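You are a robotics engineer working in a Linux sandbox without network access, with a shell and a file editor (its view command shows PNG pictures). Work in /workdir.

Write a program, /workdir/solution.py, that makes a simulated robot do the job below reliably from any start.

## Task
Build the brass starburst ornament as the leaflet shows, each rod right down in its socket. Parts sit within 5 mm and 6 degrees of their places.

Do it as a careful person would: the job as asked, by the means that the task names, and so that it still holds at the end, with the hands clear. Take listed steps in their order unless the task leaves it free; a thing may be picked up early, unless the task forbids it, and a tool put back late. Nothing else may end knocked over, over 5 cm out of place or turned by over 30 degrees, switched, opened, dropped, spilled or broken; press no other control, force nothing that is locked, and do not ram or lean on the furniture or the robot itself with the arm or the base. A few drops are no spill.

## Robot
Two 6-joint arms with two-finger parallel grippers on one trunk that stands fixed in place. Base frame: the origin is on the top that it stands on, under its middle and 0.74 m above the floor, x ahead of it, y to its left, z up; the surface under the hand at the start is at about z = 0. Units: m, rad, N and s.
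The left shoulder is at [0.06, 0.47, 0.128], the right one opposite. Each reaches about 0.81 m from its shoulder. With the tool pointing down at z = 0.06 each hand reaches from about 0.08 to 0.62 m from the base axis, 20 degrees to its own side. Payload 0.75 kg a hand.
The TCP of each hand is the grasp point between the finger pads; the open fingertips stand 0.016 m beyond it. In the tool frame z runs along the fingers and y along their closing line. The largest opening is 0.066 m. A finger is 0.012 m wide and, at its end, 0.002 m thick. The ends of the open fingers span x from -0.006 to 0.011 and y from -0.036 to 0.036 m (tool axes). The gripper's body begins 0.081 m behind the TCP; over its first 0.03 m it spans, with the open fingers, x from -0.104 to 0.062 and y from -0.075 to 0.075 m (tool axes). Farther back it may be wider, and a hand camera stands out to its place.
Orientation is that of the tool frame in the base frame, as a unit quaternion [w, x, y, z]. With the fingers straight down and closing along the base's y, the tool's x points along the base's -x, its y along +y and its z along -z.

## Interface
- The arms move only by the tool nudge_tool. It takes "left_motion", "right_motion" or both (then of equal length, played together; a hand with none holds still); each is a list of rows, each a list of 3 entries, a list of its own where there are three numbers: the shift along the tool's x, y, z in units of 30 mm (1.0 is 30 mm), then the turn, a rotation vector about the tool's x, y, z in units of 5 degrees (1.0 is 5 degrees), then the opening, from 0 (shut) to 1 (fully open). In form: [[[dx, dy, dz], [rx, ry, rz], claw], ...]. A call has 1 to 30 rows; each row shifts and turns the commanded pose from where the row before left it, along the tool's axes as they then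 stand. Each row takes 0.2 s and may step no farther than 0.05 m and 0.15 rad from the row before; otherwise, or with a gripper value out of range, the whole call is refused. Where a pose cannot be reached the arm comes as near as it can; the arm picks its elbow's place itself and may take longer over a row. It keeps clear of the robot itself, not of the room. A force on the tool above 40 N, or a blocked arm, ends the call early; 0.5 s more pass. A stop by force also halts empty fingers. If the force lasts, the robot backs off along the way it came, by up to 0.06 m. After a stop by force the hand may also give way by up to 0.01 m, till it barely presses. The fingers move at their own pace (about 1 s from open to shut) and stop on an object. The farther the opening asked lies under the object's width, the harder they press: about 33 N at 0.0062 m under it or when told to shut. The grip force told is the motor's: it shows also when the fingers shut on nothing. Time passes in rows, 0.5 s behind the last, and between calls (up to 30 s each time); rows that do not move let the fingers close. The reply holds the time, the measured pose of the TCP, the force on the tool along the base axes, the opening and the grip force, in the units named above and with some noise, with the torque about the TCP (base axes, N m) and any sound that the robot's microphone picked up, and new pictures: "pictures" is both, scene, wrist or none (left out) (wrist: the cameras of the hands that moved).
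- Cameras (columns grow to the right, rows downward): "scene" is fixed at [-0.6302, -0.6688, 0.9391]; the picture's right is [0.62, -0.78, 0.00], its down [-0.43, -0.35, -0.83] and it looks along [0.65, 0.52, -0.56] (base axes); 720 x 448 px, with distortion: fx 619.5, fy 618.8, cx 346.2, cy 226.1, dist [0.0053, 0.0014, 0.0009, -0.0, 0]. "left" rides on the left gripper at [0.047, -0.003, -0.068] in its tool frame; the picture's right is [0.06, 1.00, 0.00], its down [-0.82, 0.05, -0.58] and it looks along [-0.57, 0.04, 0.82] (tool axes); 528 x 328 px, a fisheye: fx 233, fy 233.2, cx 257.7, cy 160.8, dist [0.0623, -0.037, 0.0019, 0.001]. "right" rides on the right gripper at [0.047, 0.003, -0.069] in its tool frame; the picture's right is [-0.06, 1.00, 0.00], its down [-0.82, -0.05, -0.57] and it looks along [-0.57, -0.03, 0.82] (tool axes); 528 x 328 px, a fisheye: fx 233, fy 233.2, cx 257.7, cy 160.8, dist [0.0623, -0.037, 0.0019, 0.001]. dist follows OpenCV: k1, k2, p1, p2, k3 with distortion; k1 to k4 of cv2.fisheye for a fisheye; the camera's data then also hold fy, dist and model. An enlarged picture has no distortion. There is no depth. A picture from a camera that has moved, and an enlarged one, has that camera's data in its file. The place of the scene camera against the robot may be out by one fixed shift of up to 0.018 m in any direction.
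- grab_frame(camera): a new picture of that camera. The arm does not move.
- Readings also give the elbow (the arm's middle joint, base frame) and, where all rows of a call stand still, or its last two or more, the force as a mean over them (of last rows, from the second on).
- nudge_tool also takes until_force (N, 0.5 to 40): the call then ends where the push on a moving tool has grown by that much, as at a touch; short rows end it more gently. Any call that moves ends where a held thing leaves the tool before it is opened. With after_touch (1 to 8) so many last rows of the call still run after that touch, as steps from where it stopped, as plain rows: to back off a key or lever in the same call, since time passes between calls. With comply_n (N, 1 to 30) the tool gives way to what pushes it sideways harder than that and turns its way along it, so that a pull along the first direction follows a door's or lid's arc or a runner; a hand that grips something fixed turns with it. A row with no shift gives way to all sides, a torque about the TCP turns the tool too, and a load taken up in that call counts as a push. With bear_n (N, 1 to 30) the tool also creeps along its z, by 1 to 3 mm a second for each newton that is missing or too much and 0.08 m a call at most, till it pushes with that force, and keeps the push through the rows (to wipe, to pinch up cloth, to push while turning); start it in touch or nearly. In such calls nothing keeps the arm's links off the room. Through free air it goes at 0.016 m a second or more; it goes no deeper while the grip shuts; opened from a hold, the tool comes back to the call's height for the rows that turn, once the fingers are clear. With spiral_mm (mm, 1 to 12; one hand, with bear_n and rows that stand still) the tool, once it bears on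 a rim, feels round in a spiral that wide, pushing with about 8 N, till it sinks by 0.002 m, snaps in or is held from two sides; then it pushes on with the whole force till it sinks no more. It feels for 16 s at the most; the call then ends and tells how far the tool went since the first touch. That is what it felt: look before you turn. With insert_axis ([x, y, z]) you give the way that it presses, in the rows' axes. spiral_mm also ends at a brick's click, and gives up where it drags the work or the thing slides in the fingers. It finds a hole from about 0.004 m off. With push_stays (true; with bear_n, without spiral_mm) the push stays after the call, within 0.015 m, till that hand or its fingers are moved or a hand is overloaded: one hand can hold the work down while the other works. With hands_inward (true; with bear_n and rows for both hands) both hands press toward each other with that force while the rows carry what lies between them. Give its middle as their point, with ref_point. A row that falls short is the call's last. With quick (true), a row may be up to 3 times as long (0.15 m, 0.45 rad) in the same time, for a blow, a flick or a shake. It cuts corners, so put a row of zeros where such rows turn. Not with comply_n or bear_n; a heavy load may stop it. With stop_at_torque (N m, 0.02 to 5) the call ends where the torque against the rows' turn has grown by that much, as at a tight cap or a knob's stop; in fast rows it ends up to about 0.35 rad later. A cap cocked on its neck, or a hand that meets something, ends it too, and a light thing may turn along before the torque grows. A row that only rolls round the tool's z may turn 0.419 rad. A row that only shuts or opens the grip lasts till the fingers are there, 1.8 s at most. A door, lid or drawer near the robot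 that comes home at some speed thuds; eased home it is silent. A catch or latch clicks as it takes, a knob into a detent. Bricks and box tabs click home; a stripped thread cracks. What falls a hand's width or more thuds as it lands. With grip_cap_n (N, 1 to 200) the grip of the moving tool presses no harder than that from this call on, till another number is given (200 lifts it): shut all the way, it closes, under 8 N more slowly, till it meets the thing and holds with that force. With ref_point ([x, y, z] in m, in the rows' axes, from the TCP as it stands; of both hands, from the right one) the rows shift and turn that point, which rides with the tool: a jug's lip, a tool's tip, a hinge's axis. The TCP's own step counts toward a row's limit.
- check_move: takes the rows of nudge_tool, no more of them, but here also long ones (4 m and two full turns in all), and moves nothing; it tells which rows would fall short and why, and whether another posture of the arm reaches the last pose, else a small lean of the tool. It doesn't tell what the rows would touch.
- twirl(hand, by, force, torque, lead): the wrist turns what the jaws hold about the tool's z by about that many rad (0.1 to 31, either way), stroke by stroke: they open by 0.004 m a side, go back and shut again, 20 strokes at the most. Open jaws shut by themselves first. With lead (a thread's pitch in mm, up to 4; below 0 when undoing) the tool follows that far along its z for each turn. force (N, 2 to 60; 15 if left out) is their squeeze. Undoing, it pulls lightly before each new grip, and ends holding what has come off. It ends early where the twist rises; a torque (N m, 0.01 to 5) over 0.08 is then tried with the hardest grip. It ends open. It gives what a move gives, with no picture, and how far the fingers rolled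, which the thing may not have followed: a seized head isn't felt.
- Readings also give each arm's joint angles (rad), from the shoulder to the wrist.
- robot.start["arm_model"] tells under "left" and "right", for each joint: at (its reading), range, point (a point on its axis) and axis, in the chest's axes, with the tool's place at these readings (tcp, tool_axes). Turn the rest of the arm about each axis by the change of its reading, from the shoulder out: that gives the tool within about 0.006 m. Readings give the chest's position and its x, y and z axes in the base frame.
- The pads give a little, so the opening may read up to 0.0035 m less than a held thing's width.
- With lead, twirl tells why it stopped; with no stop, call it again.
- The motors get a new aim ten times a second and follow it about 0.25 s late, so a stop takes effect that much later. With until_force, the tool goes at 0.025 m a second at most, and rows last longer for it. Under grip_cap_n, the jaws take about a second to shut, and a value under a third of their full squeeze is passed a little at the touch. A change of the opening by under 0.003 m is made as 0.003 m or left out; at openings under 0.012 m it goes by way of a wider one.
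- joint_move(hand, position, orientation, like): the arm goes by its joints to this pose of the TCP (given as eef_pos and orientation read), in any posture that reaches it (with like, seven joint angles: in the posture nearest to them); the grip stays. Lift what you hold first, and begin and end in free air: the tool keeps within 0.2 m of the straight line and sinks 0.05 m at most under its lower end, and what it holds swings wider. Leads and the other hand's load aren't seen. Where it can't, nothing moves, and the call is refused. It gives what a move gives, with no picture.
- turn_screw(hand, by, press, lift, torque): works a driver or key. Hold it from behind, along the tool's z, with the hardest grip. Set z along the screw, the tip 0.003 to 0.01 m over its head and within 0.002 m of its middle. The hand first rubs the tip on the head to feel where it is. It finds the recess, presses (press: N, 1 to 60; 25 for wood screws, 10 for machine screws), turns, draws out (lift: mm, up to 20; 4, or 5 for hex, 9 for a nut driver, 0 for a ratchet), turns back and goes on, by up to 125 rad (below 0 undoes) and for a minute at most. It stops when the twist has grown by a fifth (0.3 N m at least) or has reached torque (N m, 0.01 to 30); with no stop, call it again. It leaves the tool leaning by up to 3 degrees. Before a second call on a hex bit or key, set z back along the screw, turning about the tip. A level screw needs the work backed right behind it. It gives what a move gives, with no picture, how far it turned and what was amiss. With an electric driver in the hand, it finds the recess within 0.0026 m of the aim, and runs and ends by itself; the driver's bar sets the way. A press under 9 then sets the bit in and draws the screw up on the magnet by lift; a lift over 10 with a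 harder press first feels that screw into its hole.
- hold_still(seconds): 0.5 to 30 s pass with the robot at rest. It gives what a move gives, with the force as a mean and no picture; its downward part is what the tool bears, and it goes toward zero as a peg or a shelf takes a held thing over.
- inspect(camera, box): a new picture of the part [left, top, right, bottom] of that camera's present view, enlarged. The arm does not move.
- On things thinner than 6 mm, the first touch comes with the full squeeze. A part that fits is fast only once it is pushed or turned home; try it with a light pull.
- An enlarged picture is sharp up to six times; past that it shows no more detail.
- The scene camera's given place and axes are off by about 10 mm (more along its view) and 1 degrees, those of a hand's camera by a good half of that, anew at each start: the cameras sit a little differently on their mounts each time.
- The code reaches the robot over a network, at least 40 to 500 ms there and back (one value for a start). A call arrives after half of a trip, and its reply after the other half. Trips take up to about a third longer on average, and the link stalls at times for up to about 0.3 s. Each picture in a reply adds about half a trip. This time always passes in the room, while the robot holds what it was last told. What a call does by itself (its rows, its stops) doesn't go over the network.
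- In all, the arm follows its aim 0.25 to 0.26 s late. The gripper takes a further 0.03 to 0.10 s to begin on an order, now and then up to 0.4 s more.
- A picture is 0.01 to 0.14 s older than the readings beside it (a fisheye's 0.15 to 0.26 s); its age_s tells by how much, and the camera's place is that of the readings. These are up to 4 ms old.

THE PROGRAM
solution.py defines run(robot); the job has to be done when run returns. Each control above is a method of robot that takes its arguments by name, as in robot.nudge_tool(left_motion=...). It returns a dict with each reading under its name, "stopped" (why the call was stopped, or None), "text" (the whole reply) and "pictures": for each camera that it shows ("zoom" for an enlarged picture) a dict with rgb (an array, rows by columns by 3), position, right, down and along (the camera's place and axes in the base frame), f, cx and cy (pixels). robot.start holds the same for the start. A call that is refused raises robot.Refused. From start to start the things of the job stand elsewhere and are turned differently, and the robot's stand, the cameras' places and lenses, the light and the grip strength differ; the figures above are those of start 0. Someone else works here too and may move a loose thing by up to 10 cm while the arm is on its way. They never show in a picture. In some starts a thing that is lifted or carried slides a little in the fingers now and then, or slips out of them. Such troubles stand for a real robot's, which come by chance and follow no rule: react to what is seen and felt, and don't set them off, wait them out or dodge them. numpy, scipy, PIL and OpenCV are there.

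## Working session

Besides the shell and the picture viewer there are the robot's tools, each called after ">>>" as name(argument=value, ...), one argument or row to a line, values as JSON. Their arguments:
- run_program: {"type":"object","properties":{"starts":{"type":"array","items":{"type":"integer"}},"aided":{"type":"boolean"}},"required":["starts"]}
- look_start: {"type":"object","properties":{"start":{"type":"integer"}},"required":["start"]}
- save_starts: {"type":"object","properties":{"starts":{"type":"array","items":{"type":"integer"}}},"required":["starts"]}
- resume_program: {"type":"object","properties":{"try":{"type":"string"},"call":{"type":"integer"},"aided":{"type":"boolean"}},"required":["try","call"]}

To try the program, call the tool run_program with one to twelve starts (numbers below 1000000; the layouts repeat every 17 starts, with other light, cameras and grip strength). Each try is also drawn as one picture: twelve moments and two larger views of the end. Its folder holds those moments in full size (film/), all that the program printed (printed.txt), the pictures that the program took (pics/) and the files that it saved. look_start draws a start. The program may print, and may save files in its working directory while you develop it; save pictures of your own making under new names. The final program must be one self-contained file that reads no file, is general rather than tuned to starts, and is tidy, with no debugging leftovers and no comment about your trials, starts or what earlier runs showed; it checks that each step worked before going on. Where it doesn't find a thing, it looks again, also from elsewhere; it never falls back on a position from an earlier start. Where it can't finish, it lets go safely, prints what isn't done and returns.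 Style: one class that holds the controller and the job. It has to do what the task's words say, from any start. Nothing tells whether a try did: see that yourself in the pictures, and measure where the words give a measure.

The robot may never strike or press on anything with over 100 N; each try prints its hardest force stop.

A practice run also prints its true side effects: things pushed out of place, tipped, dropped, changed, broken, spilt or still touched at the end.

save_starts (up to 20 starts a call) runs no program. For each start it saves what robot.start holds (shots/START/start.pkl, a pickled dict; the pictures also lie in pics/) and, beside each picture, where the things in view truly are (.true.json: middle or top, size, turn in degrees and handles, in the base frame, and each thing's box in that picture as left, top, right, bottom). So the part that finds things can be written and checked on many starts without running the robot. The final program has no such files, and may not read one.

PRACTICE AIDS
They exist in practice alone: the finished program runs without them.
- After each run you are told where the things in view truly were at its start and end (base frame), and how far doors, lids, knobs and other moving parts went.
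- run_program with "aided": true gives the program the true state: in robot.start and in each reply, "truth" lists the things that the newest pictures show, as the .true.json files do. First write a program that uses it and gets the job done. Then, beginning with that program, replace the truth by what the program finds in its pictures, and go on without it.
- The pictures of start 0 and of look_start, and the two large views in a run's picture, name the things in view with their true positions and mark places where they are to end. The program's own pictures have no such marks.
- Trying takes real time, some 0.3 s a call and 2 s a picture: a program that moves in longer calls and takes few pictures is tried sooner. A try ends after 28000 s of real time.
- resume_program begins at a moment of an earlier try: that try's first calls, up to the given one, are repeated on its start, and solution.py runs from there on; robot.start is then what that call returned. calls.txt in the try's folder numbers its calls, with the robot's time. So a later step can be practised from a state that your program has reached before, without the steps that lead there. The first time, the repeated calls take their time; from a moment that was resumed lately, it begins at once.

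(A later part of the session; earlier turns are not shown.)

>>> run_program(
  starts=[102,103,104,105,106,107,108,109,110],
)

```text
start 102: the program ran to its end; ended at 818 s after 551 calls; force stops 0; side effects: none; picture: runs/023_start102/film.png
truly, at the start (base frame, m): starburst stand middle [0.221, 0.103, 0.076], turned -165.0 degrees; long gold-tipped rod middle [0.328, 0.365, 0.083], turned -107.0 degrees; black-tipped rod middle [0.287, 0.436, 0.071], turned -107.0 degrees; black-tipped rod middle [0.254, 0.329, 0.071], turned -107.0 degrees; black-tipped rod middle [0.295, 0.258, 0.071], turned -107.0 degrees; black-tipped rod middle [0.28, -0.298, 0.071], turned -90.0 degrees; black-tipped rod middle [0.34, -0.241, 0.071], turned -90.0 degrees; black-tipped rod middle [0.34, -0.353, 0.071], turned -90.0 degrees; short white-tipped rod middle [0.27, 0.383, 0.058], turned -107.0 degrees; short white-tipped rod middle [0.344, 0.419, 0.058], turned -107.0 degrees; short white-tipped rod middle [0.311, 0.312, 0.058], turned -107.0 degrees; short white-tipped rod middle [0.28, -0.242, 0.058], turned -90.0 degrees; short white-tipped rod middle [0.281, -0.41, 0.058], turned -90.0 degrees; short white-tipped rod middle [0.34, -0.297, 0.058], turned -90.0 degrees; oak rod block middle [0.291, 0.347, 0.02], turned -107.0 degrees; starburst leaflet middle [0.561, 0.399, 0.133], turned -92.0 degrees
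truly, at the end (base frame, m): starburst stand middle [0.221, 0.103, 0.076], turned -165.0 degrees; long gold-tipped rod middle [0.223, 0.105, 0.204], turned -137.0 degrees; black-tipped rod middle [0.232, 0.142, 0.182], turned 146.0 degrees; black-tipped rod middle [0.193, 0.132, 0.182], turned -147.0 degrees; black-tipped rod middle [0.26, 0.114, 0.182], turned -173.0 degrees; black-tipped rod middle [0.21, 0.065, 0.182], turned -59.0 degrees; black-tipped rod middle [0.182, 0.093, 0.182], turned -73.0 degrees; black-tipped rod middle [0.249, 0.074, 0.182], turned -68.0 degrees; short white-tipped rod middle [0.164, 0.119, 0.149], turned 112.0 degrees; short white-tipped rod middle [0.264, 0.145, 0.149], turned -106.0 degrees; short white-tipped rod middle [0.207, 0.161, 0.149], turned 118.0 degrees; short white-tipped rod middle [0.279, 0.087, 0.149], turned 79.0 degrees; short white-tipped rod middle [0.236, 0.046, 0.149], turned -80.0 degrees; short white-tipped rod middle [0.179, 0.062, 0.149], turned -24.0 degrees; oak rod block middle [0.291, 0.347, 0.02], turned -107.0 degrees; oak rod block middle [0.31, -0.325, 0.02], turned -90.0 degrees
Done: all 13 rods are set.

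start 103: the program ran to its end; ended at 1039 s after 542 calls; force stops 0; side effects: none; picture: runs/023_start103/film.png
truly, at the start (base frame, m): starburst stand middle [0.227, 0.057, 0.076], turned -147.0 degrees; long gold-tipped rod middle [0.394, 0.351, 0.083], turned -99.0 degrees; black-tipped rod middle [0.343, 0.415, 0.071], turned -99.0 degrees; black-tipped rod middle [0.326, 0.305, 0.071], turned -99.0 degrees; black-tipped rod middle [0.377, 0.24, 0.071], turned -99.0 degrees; black-tipped rod middle [0.314, -0.282, 0.071], turned -105.0 degrees; black-tipped rod middle [0.387, -0.244, 0.071], turned -105.0 degrees; black-tipped rod middle [0.357, -0.352, 0.071], turned -105.0 degrees; short white-tipped rod middle [0.335, 0.36, 0.058], turned -99.0 degrees; short white-tipped rod middle [0.403, 0.406, 0.058], turned -99.0 degrees; short white-tipped rod middle [0.385, 0.295, 0.058], turned -99.0 degrees; short white-tipped rod middle [0.329, -0.228, 0.058], turned -105.0 degrees; short white-tipped rod middle [0.285, -0.39, 0.058], turned -105.0 degrees; short white-tipped rod middle [0.372, -0.298, 0.058], turned -105.0 degrees; oak rod block middle [0.36, 0.328, 0.02], turned -99.0 degrees; oak rod block middle [0.336, -0.317, 0.02], turned -105.0 degrees
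truly, at the end (base frame, m): starburst stand middle [0.227, 0.057, 0.076], turned -147.0 degrees; long gold-tipped rod middle [0.23, 0.057, 0.204], turned -141.0 degrees; black-tipped rod middle [0.192, 0.076, 0.182], turned -166.0 degrees; black-tipped rod middle [0.261, 0.079, 0.182], turned 103.0 degrees; black-tipped rod middle [0.225, 0.097, 0.182], turned 176.0 degrees; black-tipped rod middle [0.229, 0.017, 0.182], turned -72.0 degrees; black-tipped rod middle [0.194, 0.035, 0.182], turned -66.0 degrees; black-tipped rod middle [0.263, 0.038, 0.182], turned -111.0 degrees; short white-tipped rod middle [0.195, 0.107, 0.149], turned -153.0 degrees; short white-tipped rod middle [0.255, 0.11, 0.149], turned -86.0 degrees; short white-tipped rod middle [0.287, 0.06, 0.149], turned -83.0 degrees; short white-tipped rod middle [0.26, 0.007, 0.149], turned -127.0 degrees; short white-tipped rod middle [0.168, 0.053, 0.149], turned 39.0 degrees; short white-tipped rod middle [0.201, 0.004, 0.149], turned -15.0 degrees; oak rod block middle [0.336, -0.317, 0.02], turned -105.0 degrees; oak rod block middle [0.36, 0.328, 0.02], turned -99.0 degrees
Done: all 13 rods are set.

start 104: the program ran to its end; ended at 805 s after 502 calls; force stops 0; side effects: none; picture: runs/023_start104/film.png
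truly, at the start (base frame, m): starburst stand middle [0.173, 0.061, 0.076], turned -97.0 degrees; long gold-tipped rod middle [0.267, 0.359, 0.083], turned -85.0 degrees; black-tipped rod middle [0.202, 0.409, 0.071], turned -85.0 degrees; black-tipped rod middle [0.213, 0.298, 0.071], turned -85.0 degrees; black-tipped rod middle [0.278, 0.248, 0.071], turned -85.0 degrees; black-tipped rod middle [0.23, -0.314, 0.071], turned -102.0 degrees; black-tipped rod middle [0.3, -0.272, 0.071], turned -102.0 degrees; black-tipped rod middle [0.277, -0.382, 0.071], turned -102.0 degrees; short white-tipped rod middle [0.207, 0.354, 0.058], turned -85.0 degrees; short white-tipped rod middle [0.262, 0.415, 0.058], turned -85.0 degrees; short white-tipped rod middle [0.273, 0.304, 0.058], turned -85.0 degrees; short white-tipped rod middle [0.241, -0.26, 0.058], turned -102.0 degrees; short white-tipped rod middle [0.206, -0.424, 0.058], turned -102.0 degrees; short white-tipped rod middle [0.288, -0.327, 0.058], turned -102.0 degrees; starburst leaflet middle [0.476, 0.362, 0.133], turned -101.0 degrees; oak rod block middle [0.24, 0.329, 0.02], turned -85.0 degrees
truly, at the end (base frame, m): starburst stand middle [0.173, 0.061, 0.076], turned -97.0 degrees; long gold-tipped rod middle [0.175, 0.062, 0.204], turned -1.0 degrees; black-tipped rod middle [0.141, 0.086, 0.182], turned 3.0 degrees; black-tipped rod middle [0.209, 0.078, 0.182], turned 166.0 degrees; black-tipped rod middle [0.178, 0.101, 0.182], turned -89.0 degrees; black-tipped rod middle [0.169, 0.021, 0.182], turned -73.0 degrees; black-tipped rod middle [0.205, 0.037, 0.182], turned -54.0 degrees; black-tipped rod middle [0.136, 0.045, 0.182], turned -91.0 degrees; short white-tipped rod middle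 [0.15, 0.116, 0.149], turned -153.0 degrees; short white-tipped rod middle [0.114, 0.068, 0.149], turned -19.0 degrees; short white-tipped rod middle [0.209, 0.109, 0.149], turned -50.0 degrees; short white-tipped rod middle [0.138, 0.013, 0.149], turned -39.0 degrees; short white-tipped rod middle [0.232, 0.055, 0.149], turned 80.0 degrees; short white-tipped rod middle [0.197, 0.007, 0.149], turned -118.0 degrees; oak rod block middle [0.24, 0.329, 0.02], turned -85.0 degrees; oak rod block middle [0.253, -0.348, 0.02], turned -102.0 degrees
Done: all 13 rods are set.

start 105: the program ran to its end; ended at 915 s after 566 calls; force stops 0; side effects: none; picture: runs/023_start105/film.png
truly, at the start (base frame, m): starburst stand middle [0.266, -0.022, 0.076], turned -132.0 degrees; long gold-tipped rod middle [0.32, 0.359, 0.083], turned -81.0 degrees; black-tipped rod middle [0.252, 0.404, 0.071], turned -81.0 degrees; black-tipped rod middle [0.27, 0.294, 0.071], turned -81.0 degrees; black-tipped rod middle [0.338, 0.248, 0.071], turned -81.0 degrees; black-tipped rod middle [0.274, -0.291, 0.071], turned -84.0 degrees; black-tipped rod middle [0.327, -0.229, 0.071], turned -84.0 degrees; black-tipped rod middle [0.34, -0.34, 0.071], turned -84.0 degrees; short white-tipped rod middle [0.261, 0.349, 0.058], turned -81.0 degrees; short white-tipped rod middle [0.311, 0.414, 0.058], turned -81.0 degrees; short white-tipped rod middle [0.329, 0.303, 0.058], turned -81.0 degrees; short white-tipped rod middle [0.268, -0.235, 0.058], turned -84.0 degrees; short white-tipped rod middle [0.286, -0.402, 0.058], turned -84.0 degrees; short white-tipped rod middle [0.334, -0.284, 0.058], turned -84.0 degrees; oak rod block middle [0.307, -0.316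, 0.02], turned -84.0 degrees; oak rod block middle [0.295, 0.326, 0.02], turned -81.0 degrees
truly, at the end (base frame, m): starburst stand middle [0.266, -0.022, 0.076], turned -132.0 degrees; long gold-tipped rod middle [0.267, -0.025, 0.204], turned 83.0 degrees; black-tipped rod middle [0.294, 0.008, 0.182], turned -65.0 degrees; black-tipped rod middle [0.227, -0.013, 0.182], turned -69.0 degrees; black-tipped rod middle [0.255, 0.016, 0.182], turned -100.0 degrees; black-tipped rod middle [0.279, -0.06, 0.182], turned -81.0 degrees; black-tipped rod middle [0.24, -0.052, 0.182], turned -49.0 degrees; black-tipped rod middle [0.306, -0.03, 0.182], turned -109.0 degrees; short white-tipped rod middle [0.323, -0.004, 0.149], turned -51.0 degrees; short white-tipped rod middle [0.28, 0.036, 0.149], turned -59.0 degrees; short white-tipped rod middle [0.222, 0.018, 0.149], turned -163.0 degrees; short white-tipped rod middle [0.31, -0.062, 0.149], turned -112.0 degrees; short white-tipped rod middle [0.254, -0.08, 0.149], turned -100.0 degrees; short white-tipped rod middle [0.21, -0.04, 0.149], turned -25.0 degrees; oak rod block middle [0.295, 0.326, 0.02], turned -81.0 degrees; oak rod block middle [0.307, -0.316, 0.02], turned -84.0 degrees
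Done: all 13 rods are set.

start 106: the program ran to its end; ended at 859 s after 533 calls; force stops 0; side effects: none; picture: runs/023_start106/film.png
truly, at the start (base frame, m): starburst stand middle [0.28, 0.086, 0.076], turned 131.0 degrees; long gold-tipped rod middle [0.334, 0.368, 0.083], turned -81.0 degrees; black-tipped rod middle [0.266, 0.414, 0.071], turned -81.0 degrees; black-tipped rod middle [0.283, 0.303, 0.071], turned -81.0 degrees; black-tipped rod middle [0.351, 0.257, 0.071], turned -81.0 degrees; black-tipped rod middle [0.286, -0.304, 0.071], turned -103.0 degrees; black-tipped rod middle [0.357, -0.263, 0.071], turned -103.0 degrees; black-tipped rod middle [0.332, -0.372, 0.071], turned -103.0 degrees; short white-tipped rod middle [0.275, 0.359, 0.058], turned -81.0 degrees; short white-tipped rod middle [0.325, 0.423, 0.058], turned -81.0 degrees; short white-tipped rod middle [0.343, 0.313, 0.058], turned -81.0 degrees; short white-tipped rod middle [0.298, -0.25, 0.058], turned -103.0 degrees; short white-tipped rod middle [0.261, -0.413, 0.058], turned -103.0 degrees; short white-tipped rod middle [0.344, -0.317, 0.058], turned -103.0 degrees; oak rod block middle [0.309, 0.336, 0.02], turned -81.0 degrees; starburst leaflet middle [0.556, 0.396, 0.133], turned -87.0 degrees
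truly, at the end (base frame, m): starburst stand middle [0.28, 0.086, 0.076], turned 131.0 degrees; long gold-tipped rod middle [0.283, 0.086, 0.204], turned -118.0 degrees; black-tipped rod middle [0.32, 0.093, 0.182], turned -45.0 degrees; black-tipped rod middle [0.294, 0.124, 0.182], turned -100.0 degrees; black-tipped rod middle [0.253, 0.115, 0.182], turned -57.0 degrees; black-tipped rod middle [0.267, 0.048, 0.182], turned -75.0 degrees; black-tipped rod middle [0.241, 0.078, 0.182], turned -76.0 degrees; black-tipped rod middle [0.307, 0.056, 0.182], turned -90.0 degrees; short white-tipped rod middle [0.269, 0.144, 0.149], turned -53.0 degrees; short white-tipped rod middle [0.325, 0.125, 0.149], turned -84.0 degrees; short white-tipped rod middle [0.224, 0.104, 0.149], turned -161.0 degrees; short white-tipped rod middle [0.337, 0.067, 0.149], turned 65.0 degrees; short white-tipped rod middle [0.236, 0.046, 0.149], turned -20.0 degrees; short white-tipped rod middle [0.292, 0.027, 0.149], turned -22.0 degrees; oak rod block middle [0.309, 0.336, 0.02], turned -81.0 degrees; oak rod block middle [0.309, -0.338, 0.02], turned -103.0 degrees
Done: all 13 rods are set.

start 107: the program ran to its end; ended at 873 s after 593 calls; force stops 0; side effects: none; picture: runs/023_start107/film.png
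truly, at the start (base frame, m): starburst stand middle [0.267, -0.055, 0.076], turned 58.0 degrees; long gold-tipped rod middle [0.369, 0.312, 0.083], turned -95.0 degrees; black-tipped rod middle [0.315, 0.373, 0.071], turned -95.0 degrees; black-tipped rod middle [0.304, 0.262, 0.071], turned -95.0 degrees; black-tipped rod middle [0.359, 0.2, 0.071], turned -95.0 degrees; black-tipped rod middle [0.286, -0.364, 0.071], turned -90.0 degrees; black-tipped rod middle [0.346, -0.308, 0.071], turned -90.0 degrees; black-tipped rod middle [0.347, -0.42, 0.071], turned -90.0 degrees; short white-tipped rod middle [0.309, 0.318, 0.058], turned -95.0 degrees; short white-tipped rod middle [0.374, 0.368, 0.058], turned -95.0 degrees; short white-tipped rod middle [0.364, 0.256, 0.058], turned -95.0 degrees; short white-tipped rod middle [0.286, -0.308, 0.058], turned -90.0 degrees; short white-tipped rod middle [0.287, -0.476, 0.058], turned -90.0 degrees; short white-tipped rod middle [0.346, -0.364, 0.058], turned -90.0 degrees; oak rod block middle [0.337, 0.287, 0.02], turned -95.0 degrees; oak rod block middle [0.316, -0.392, 0.02], turned -90.0 degrees
truly, at the end (base frame, m): starburst stand middle [0.267, -0.055, 0.076], turned 58.0 degrees; long gold-tipped rod middle [0.268, -0.057, 0.204], turned -143.0 degrees; black-tipped rod middle [0.248, -0.02, 0.182], turned -160.0 degrees; black-tipped rod middle [0.288, -0.021, 0.182], turned -120.0 degrees; black-tipped rod middle [0.227, -0.054, 0.182], turned -93.0 degrees; black-tipped rod middle [0.246, -0.089, 0.182], turned -74.0 degrees; black-tipped rod middle [0.286, -0.091, 0.182], turned -49.0 degrees; black-tipped rod middle [0.307, -0.057, 0.182], turned -87.0 degrees; short white-tipped rod middle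 [0.269, 0.004, 0.149], turned -105.0 degrees; short white-tipped rod middle [0.319, -0.027, 0.149], turned -86.0 degrees; short white-tipped rod middle [0.217, -0.024, 0.149], turned -157.0 degrees; short white-tipped rod middle [0.215, -0.083, 0.149], turned -11.0 degrees; short white-tipped rod middle [0.318, -0.087, 0.149], turned -77.0 degrees; short white-tipped rod middle [0.266, -0.115, 0.149], turned -102.0 degrees; oak rod block middle [0.337, 0.287, 0.02], turned -95.0 degrees; oak rod block middle [0.316, -0.392, 0.02], turned -90.0 degrees
Done: all 13 rods are set.

start 108: the program ran to its end; ended at 827 s after 576 calls; force stops 0; side effects: none; picture: runs/023_start108/film.png
truly, at the start (base frame, m): starburst stand middle [0.274, 0.08, 0.076], turned -159.0 degrees; long gold-tipped rod middle [0.323, 0.373, 0.083], turned -85.0 degrees; black-tipped rod middle [0.259, 0.425, 0.071], turned -85.0 degrees; black-tipped rod middle [0.267, 0.313, 0.071], turned -85.0 degrees; black-tipped rod middle [0.332, 0.262, 0.071], turned -85.0 degrees; black-tipped rod middle [0.252, -0.308, 0.071], turned -81.0 degrees; black-tipped rod middle [0.303, -0.243, 0.071], turned -81.0 degrees; black-tipped rod middle [0.321, -0.354, 0.071], turned -81.0 degrees; short white-tipped rod middle [0.263, 0.369, 0.058], turned -85.0 degrees; short white-tipped rod middle [0.318, 0.429, 0.058], turned -85.0 degrees; short white-tipped rod middle [0.327, 0.318, 0.058], turned -85.0 degrees; short white-tipped rod middle [0.243, -0.253, 0.058], turned -81.0 degrees; short white-tipped rod middle [0.271, -0.419, 0.058], turned -81.0 degrees; short white-tipped rod middle [0.312, -0.299, 0.058], turned -81.0 degrees; oak rod block middle [0.295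, 0.343, 0.02], turned -85.0 degrees; oak rod block middle [0.287, -0.331, 0.02], turned -81.0 degrees
truly, at the end (base frame, m): starburst stand middle [0.274, 0.08, 0.076], turned -159.0 degrees; long gold-tipped rod middle [0.275, 0.079, 0.204], turned -110.0 degrees; black-tipped rod middle [0.28, 0.12, 0.182], turned -137.0 degrees; black-tipped rod middle [0.311, 0.095, 0.182], turned -168.0 degrees; black-tipped rod middle [0.242, 0.105, 0.182], turned -137.0 degrees; black-tipped rod middle [0.267, 0.041, 0.182], turned 48.0 degrees; black-tipped rod middle [0.236, 0.065, 0.182], turned -75.0 degrees; black-tipped rod middle [0.305, 0.055, 0.182], turned -74.0 degrees; short white-tipped rod middle [0.252, 0.136, 0.149], turned -168.0 degrees; short white-tipped rod middle [0.215, 0.089, 0.149], turned -152.0 degrees; short white-tipped rod middle [0.311, 0.126, 0.149], turned -57.0 degrees; short white-tipped rod middle [0.332, 0.071, 0.149], turned 85.0 degrees; short white-tipped rod middle [0.295, 0.025, 0.149], turned -67.0 degrees; short white-tipped rod middle [0.236, 0.034, 0.149], turned -10.0 degrees; oak rod block middle [0.287, -0.331, 0.02], turned -81.0 degrees; oak rod block middle [0.295, 0.343, 0.02], turned -85.0 degrees
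Done: all 13 rods are set.

start 109: the program ran to its end; ended at 881 s after 596 calls; force stops 0; side effects: none; picture: runs/023_start109/film.png
truly, at the start (base frame, m): starburst stand middle [0.163, -0.003, 0.076], turned -44.0 degrees; long gold-tipped rod middle [0.347, 0.365, 0.083], turned -93.0 degrees; black-tipped rod middle [0.291, 0.424, 0.071], turned -93.0 degrees; black-tipped rod middle [0.285, 0.312, 0.071], turned -93.0 degrees; black-tipped rod middle [0.342, 0.253, 0.071], turned -93.0 degrees; black-tipped rod middle [0.249, -0.278, 0.071], turned -91.0 degrees; black-tipped rod middle [0.309, -0.222, 0.071], turned -91.0 degrees; black-tipped rod middle [0.308, -0.334, 0.071], turned -91.0 degrees; short white-tipped rod middle [0.288, 0.368, 0.058], turned -93.0 degrees; short white-tipped rod middle [0.35, 0.421, 0.058], turned -93.0 degrees; short white-tipped rod middle [0.345, 0.309, 0.058], turned -93.0 degrees; short white-tipped rod middle [0.249, -0.222, 0.058], turned -91.0 degrees; short white-tipped rod middle [0.248, -0.39, 0.058], turned -91.0 degrees; short white-tipped rod middle [0.309, -0.278, 0.058], turned -91.0 degrees; oak rod block middle [0.316, 0.338, 0.02], turned -93.0 degrees; oak rod block middle [0.278, -0.306, 0.02], turned -91.0 degrees
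truly, at the end (base frame, m): starburst stand middle [0.163, -0.003, 0.076], turned -44.0 degrees; long gold-tipped rod middle [0.163, -0.001, 0.204], turned -121.0 degrees; black-tipped rod middle [0.201, 0.008, 0.182], turned -134.0 degrees; black-tipped rod middle [0.172, 0.036, 0.182], turned -113.0 degrees; black-tipped rod middle [0.134, 0.025, 0.182], turned -100.0 degrees; black-tipped rod middle [0.192, -0.031, 0.182], turned -23.0 degrees; black-tipped rod middle [0.153, -0.042, 0.182], turned -87.0 degrees; black-tipped rod middle [0.124, -0.015, 0.182], turned -76.0 degrees; short white-tipped rod middle [0.146, 0.054, 0.149], turned 100.0 degrees; short white-tipped rod middle [0.204, 0.039, 0.149], turned -64.0 degrees; short white-tipped rod middle [0.105, 0.011, 0.149], turned 130.0 degrees; short white-tipped rod middle [0.179, -0.06, 0.149], turned -144.0 degrees; short white-tipped rod middle [0.221, -0.017, 0.149], turned -74.0 degrees; short white-tipped rod middle [0.122, -0.046, 0.149], turned -105.0 degrees; oak rod block middle [0.278, -0.306, 0.02], turned -90.0 degrees; oak rod block middle [0.316, 0.338, 0.02], turned -93.0 degrees
Done: all 13 rods are set.

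start 110: the program ran to its end; ended at 1015 s after 520 calls; force stops 0; side effects: none; picture: runs/023_start110/film.png
truly, at the start (base frame, m): starburst stand middle [0.22, 0.094, 0.076], turned -132.0 degrees; long gold-tipped rod middle [0.303, 0.346, 0.083], turned -88.0 degrees; black-tipped rod middle [0.241, 0.4, 0.071], turned -88.0 degrees; black-tipped rod middle [0.244, 0.288, 0.071], turned -88.0 degrees; black-tipped rod middle [0.306, 0.234, 0.071], turned -88.0 degrees; black-tipped rod middle [0.22, -0.295, 0.071], turned -97.0 degrees; black-tipped rod middle [0.287, -0.247, 0.071], turned -97.0 degrees; black-tipped rod middle [0.273, -0.358, 0.071], turned -97.0 degrees; short white-tipped rod middle [0.243, 0.344, 0.058], turned -88.0 degrees; short white-tipped rod middle [0.301, 0.402, 0.058], turned -88.0 degrees; short white-tipped rod middle [0.304, 0.29, 0.058], turned -88.0 degrees; short white-tipped rod middle [0.227, -0.239, 0.058], turned -97.0 degrees; short white-tipped rod middle [0.206, -0.406, 0.058], turned -97.0 degrees; short white-tipped rod middle [0.28, -0.302, 0.058], turned -97.0 degrees; oak rod block middle [0.274, 0.317, 0.02], turned -88.0 degrees; starburst leaflet middle [0.47, 0.394, 0.133], turned -93.0 degrees
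truly, at the end (base frame, m): starburst stand middle [0.22, 0.094, 0.076], turned -132.0 degrees; long gold-tipped rod middle [0.222, 0.091, 0.204], turned -69.0 degrees; black-tipped rod middle [0.208, 0.132, 0.182], turned 92.0 degrees; black-tipped rod middle [0.181, 0.102, 0.182], turned -175.0 degrees; black-tipped rod middle [0.247, 0.124, 0.182], turned -133.0 degrees; black-tipped rod middle [0.233, 0.056, 0.182], turned -74.0 degrees; black-tipped rod middle [0.194, 0.064, 0.182], turned -43.0 degrees; black-tipped rod middle [0.26, 0.085, 0.182], turned -66.0 degrees; short white-tipped rod middle [0.176, 0.133, 0.149], turned 174.0 degrees; short white-tipped rod middle [0.277, 0.112, 0.149], turned -64.0 degrees; short white-tipped rod middle [0.233, 0.152, 0.149], turned -52.0 degrees; short white-tipped rod middle [0.208, 0.036, 0.149], turned -127.0 degrees; short white-tipped rod middle [0.164, 0.075, 0.149], turned -100.0 degrees; short white-tipped rod middle [0.265, 0.055, 0.149], turned -94.0 degrees; oak rod block middle [0.246, -0.326, 0.02], turned -97.0 degrees; oak rod block middle [0.274, 0.317, 0.02], turned -88.0 degrees
Done: all 13 rods are set.
```

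View /workdir/runs/023_start110/film.png

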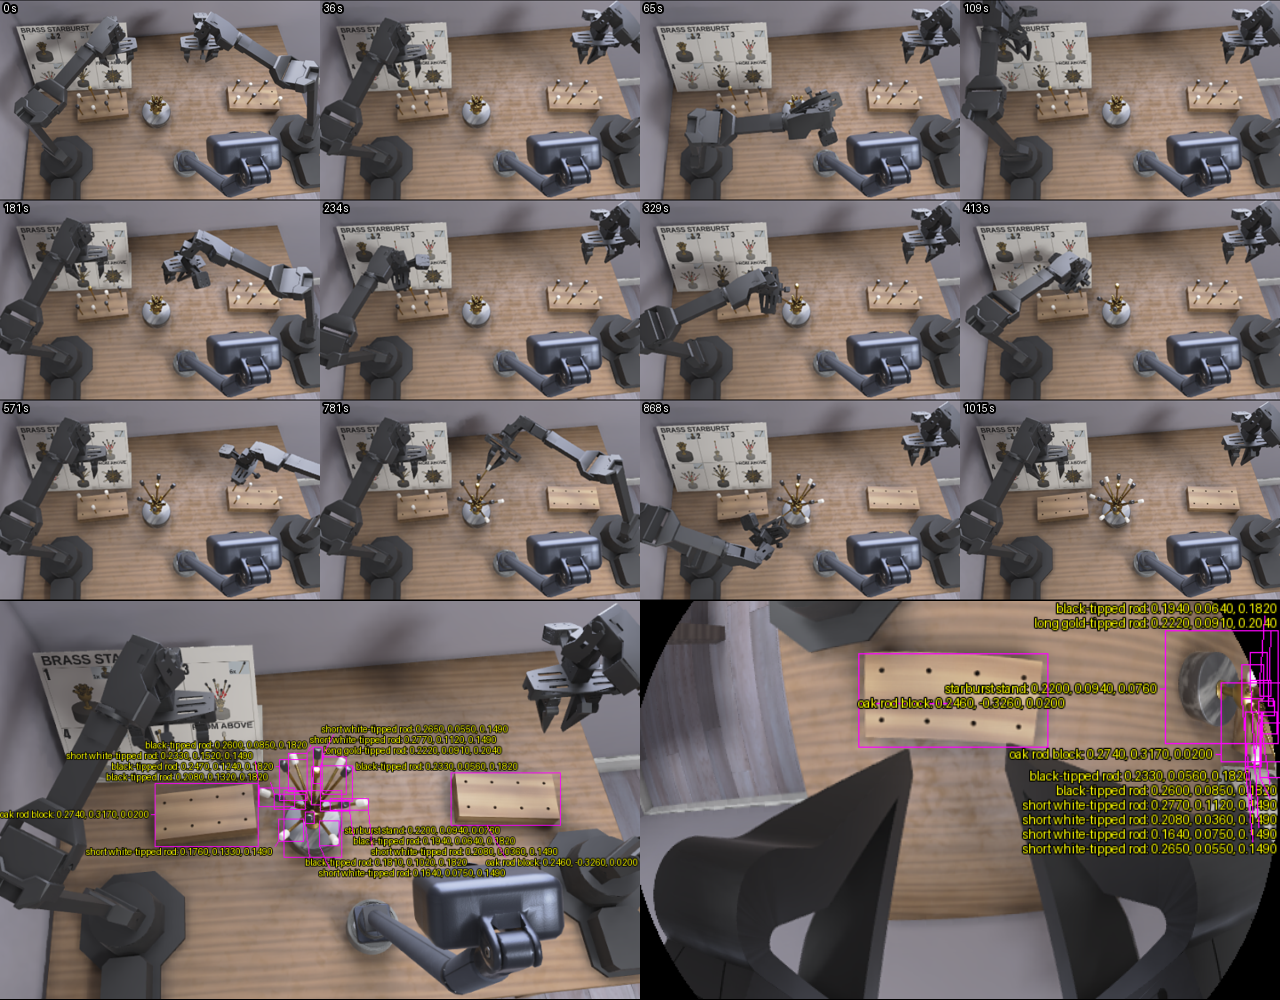

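```bash
cmp /workdir/solution.py /workdir/dev/clean_023.py && echo same
```

```text
same
```

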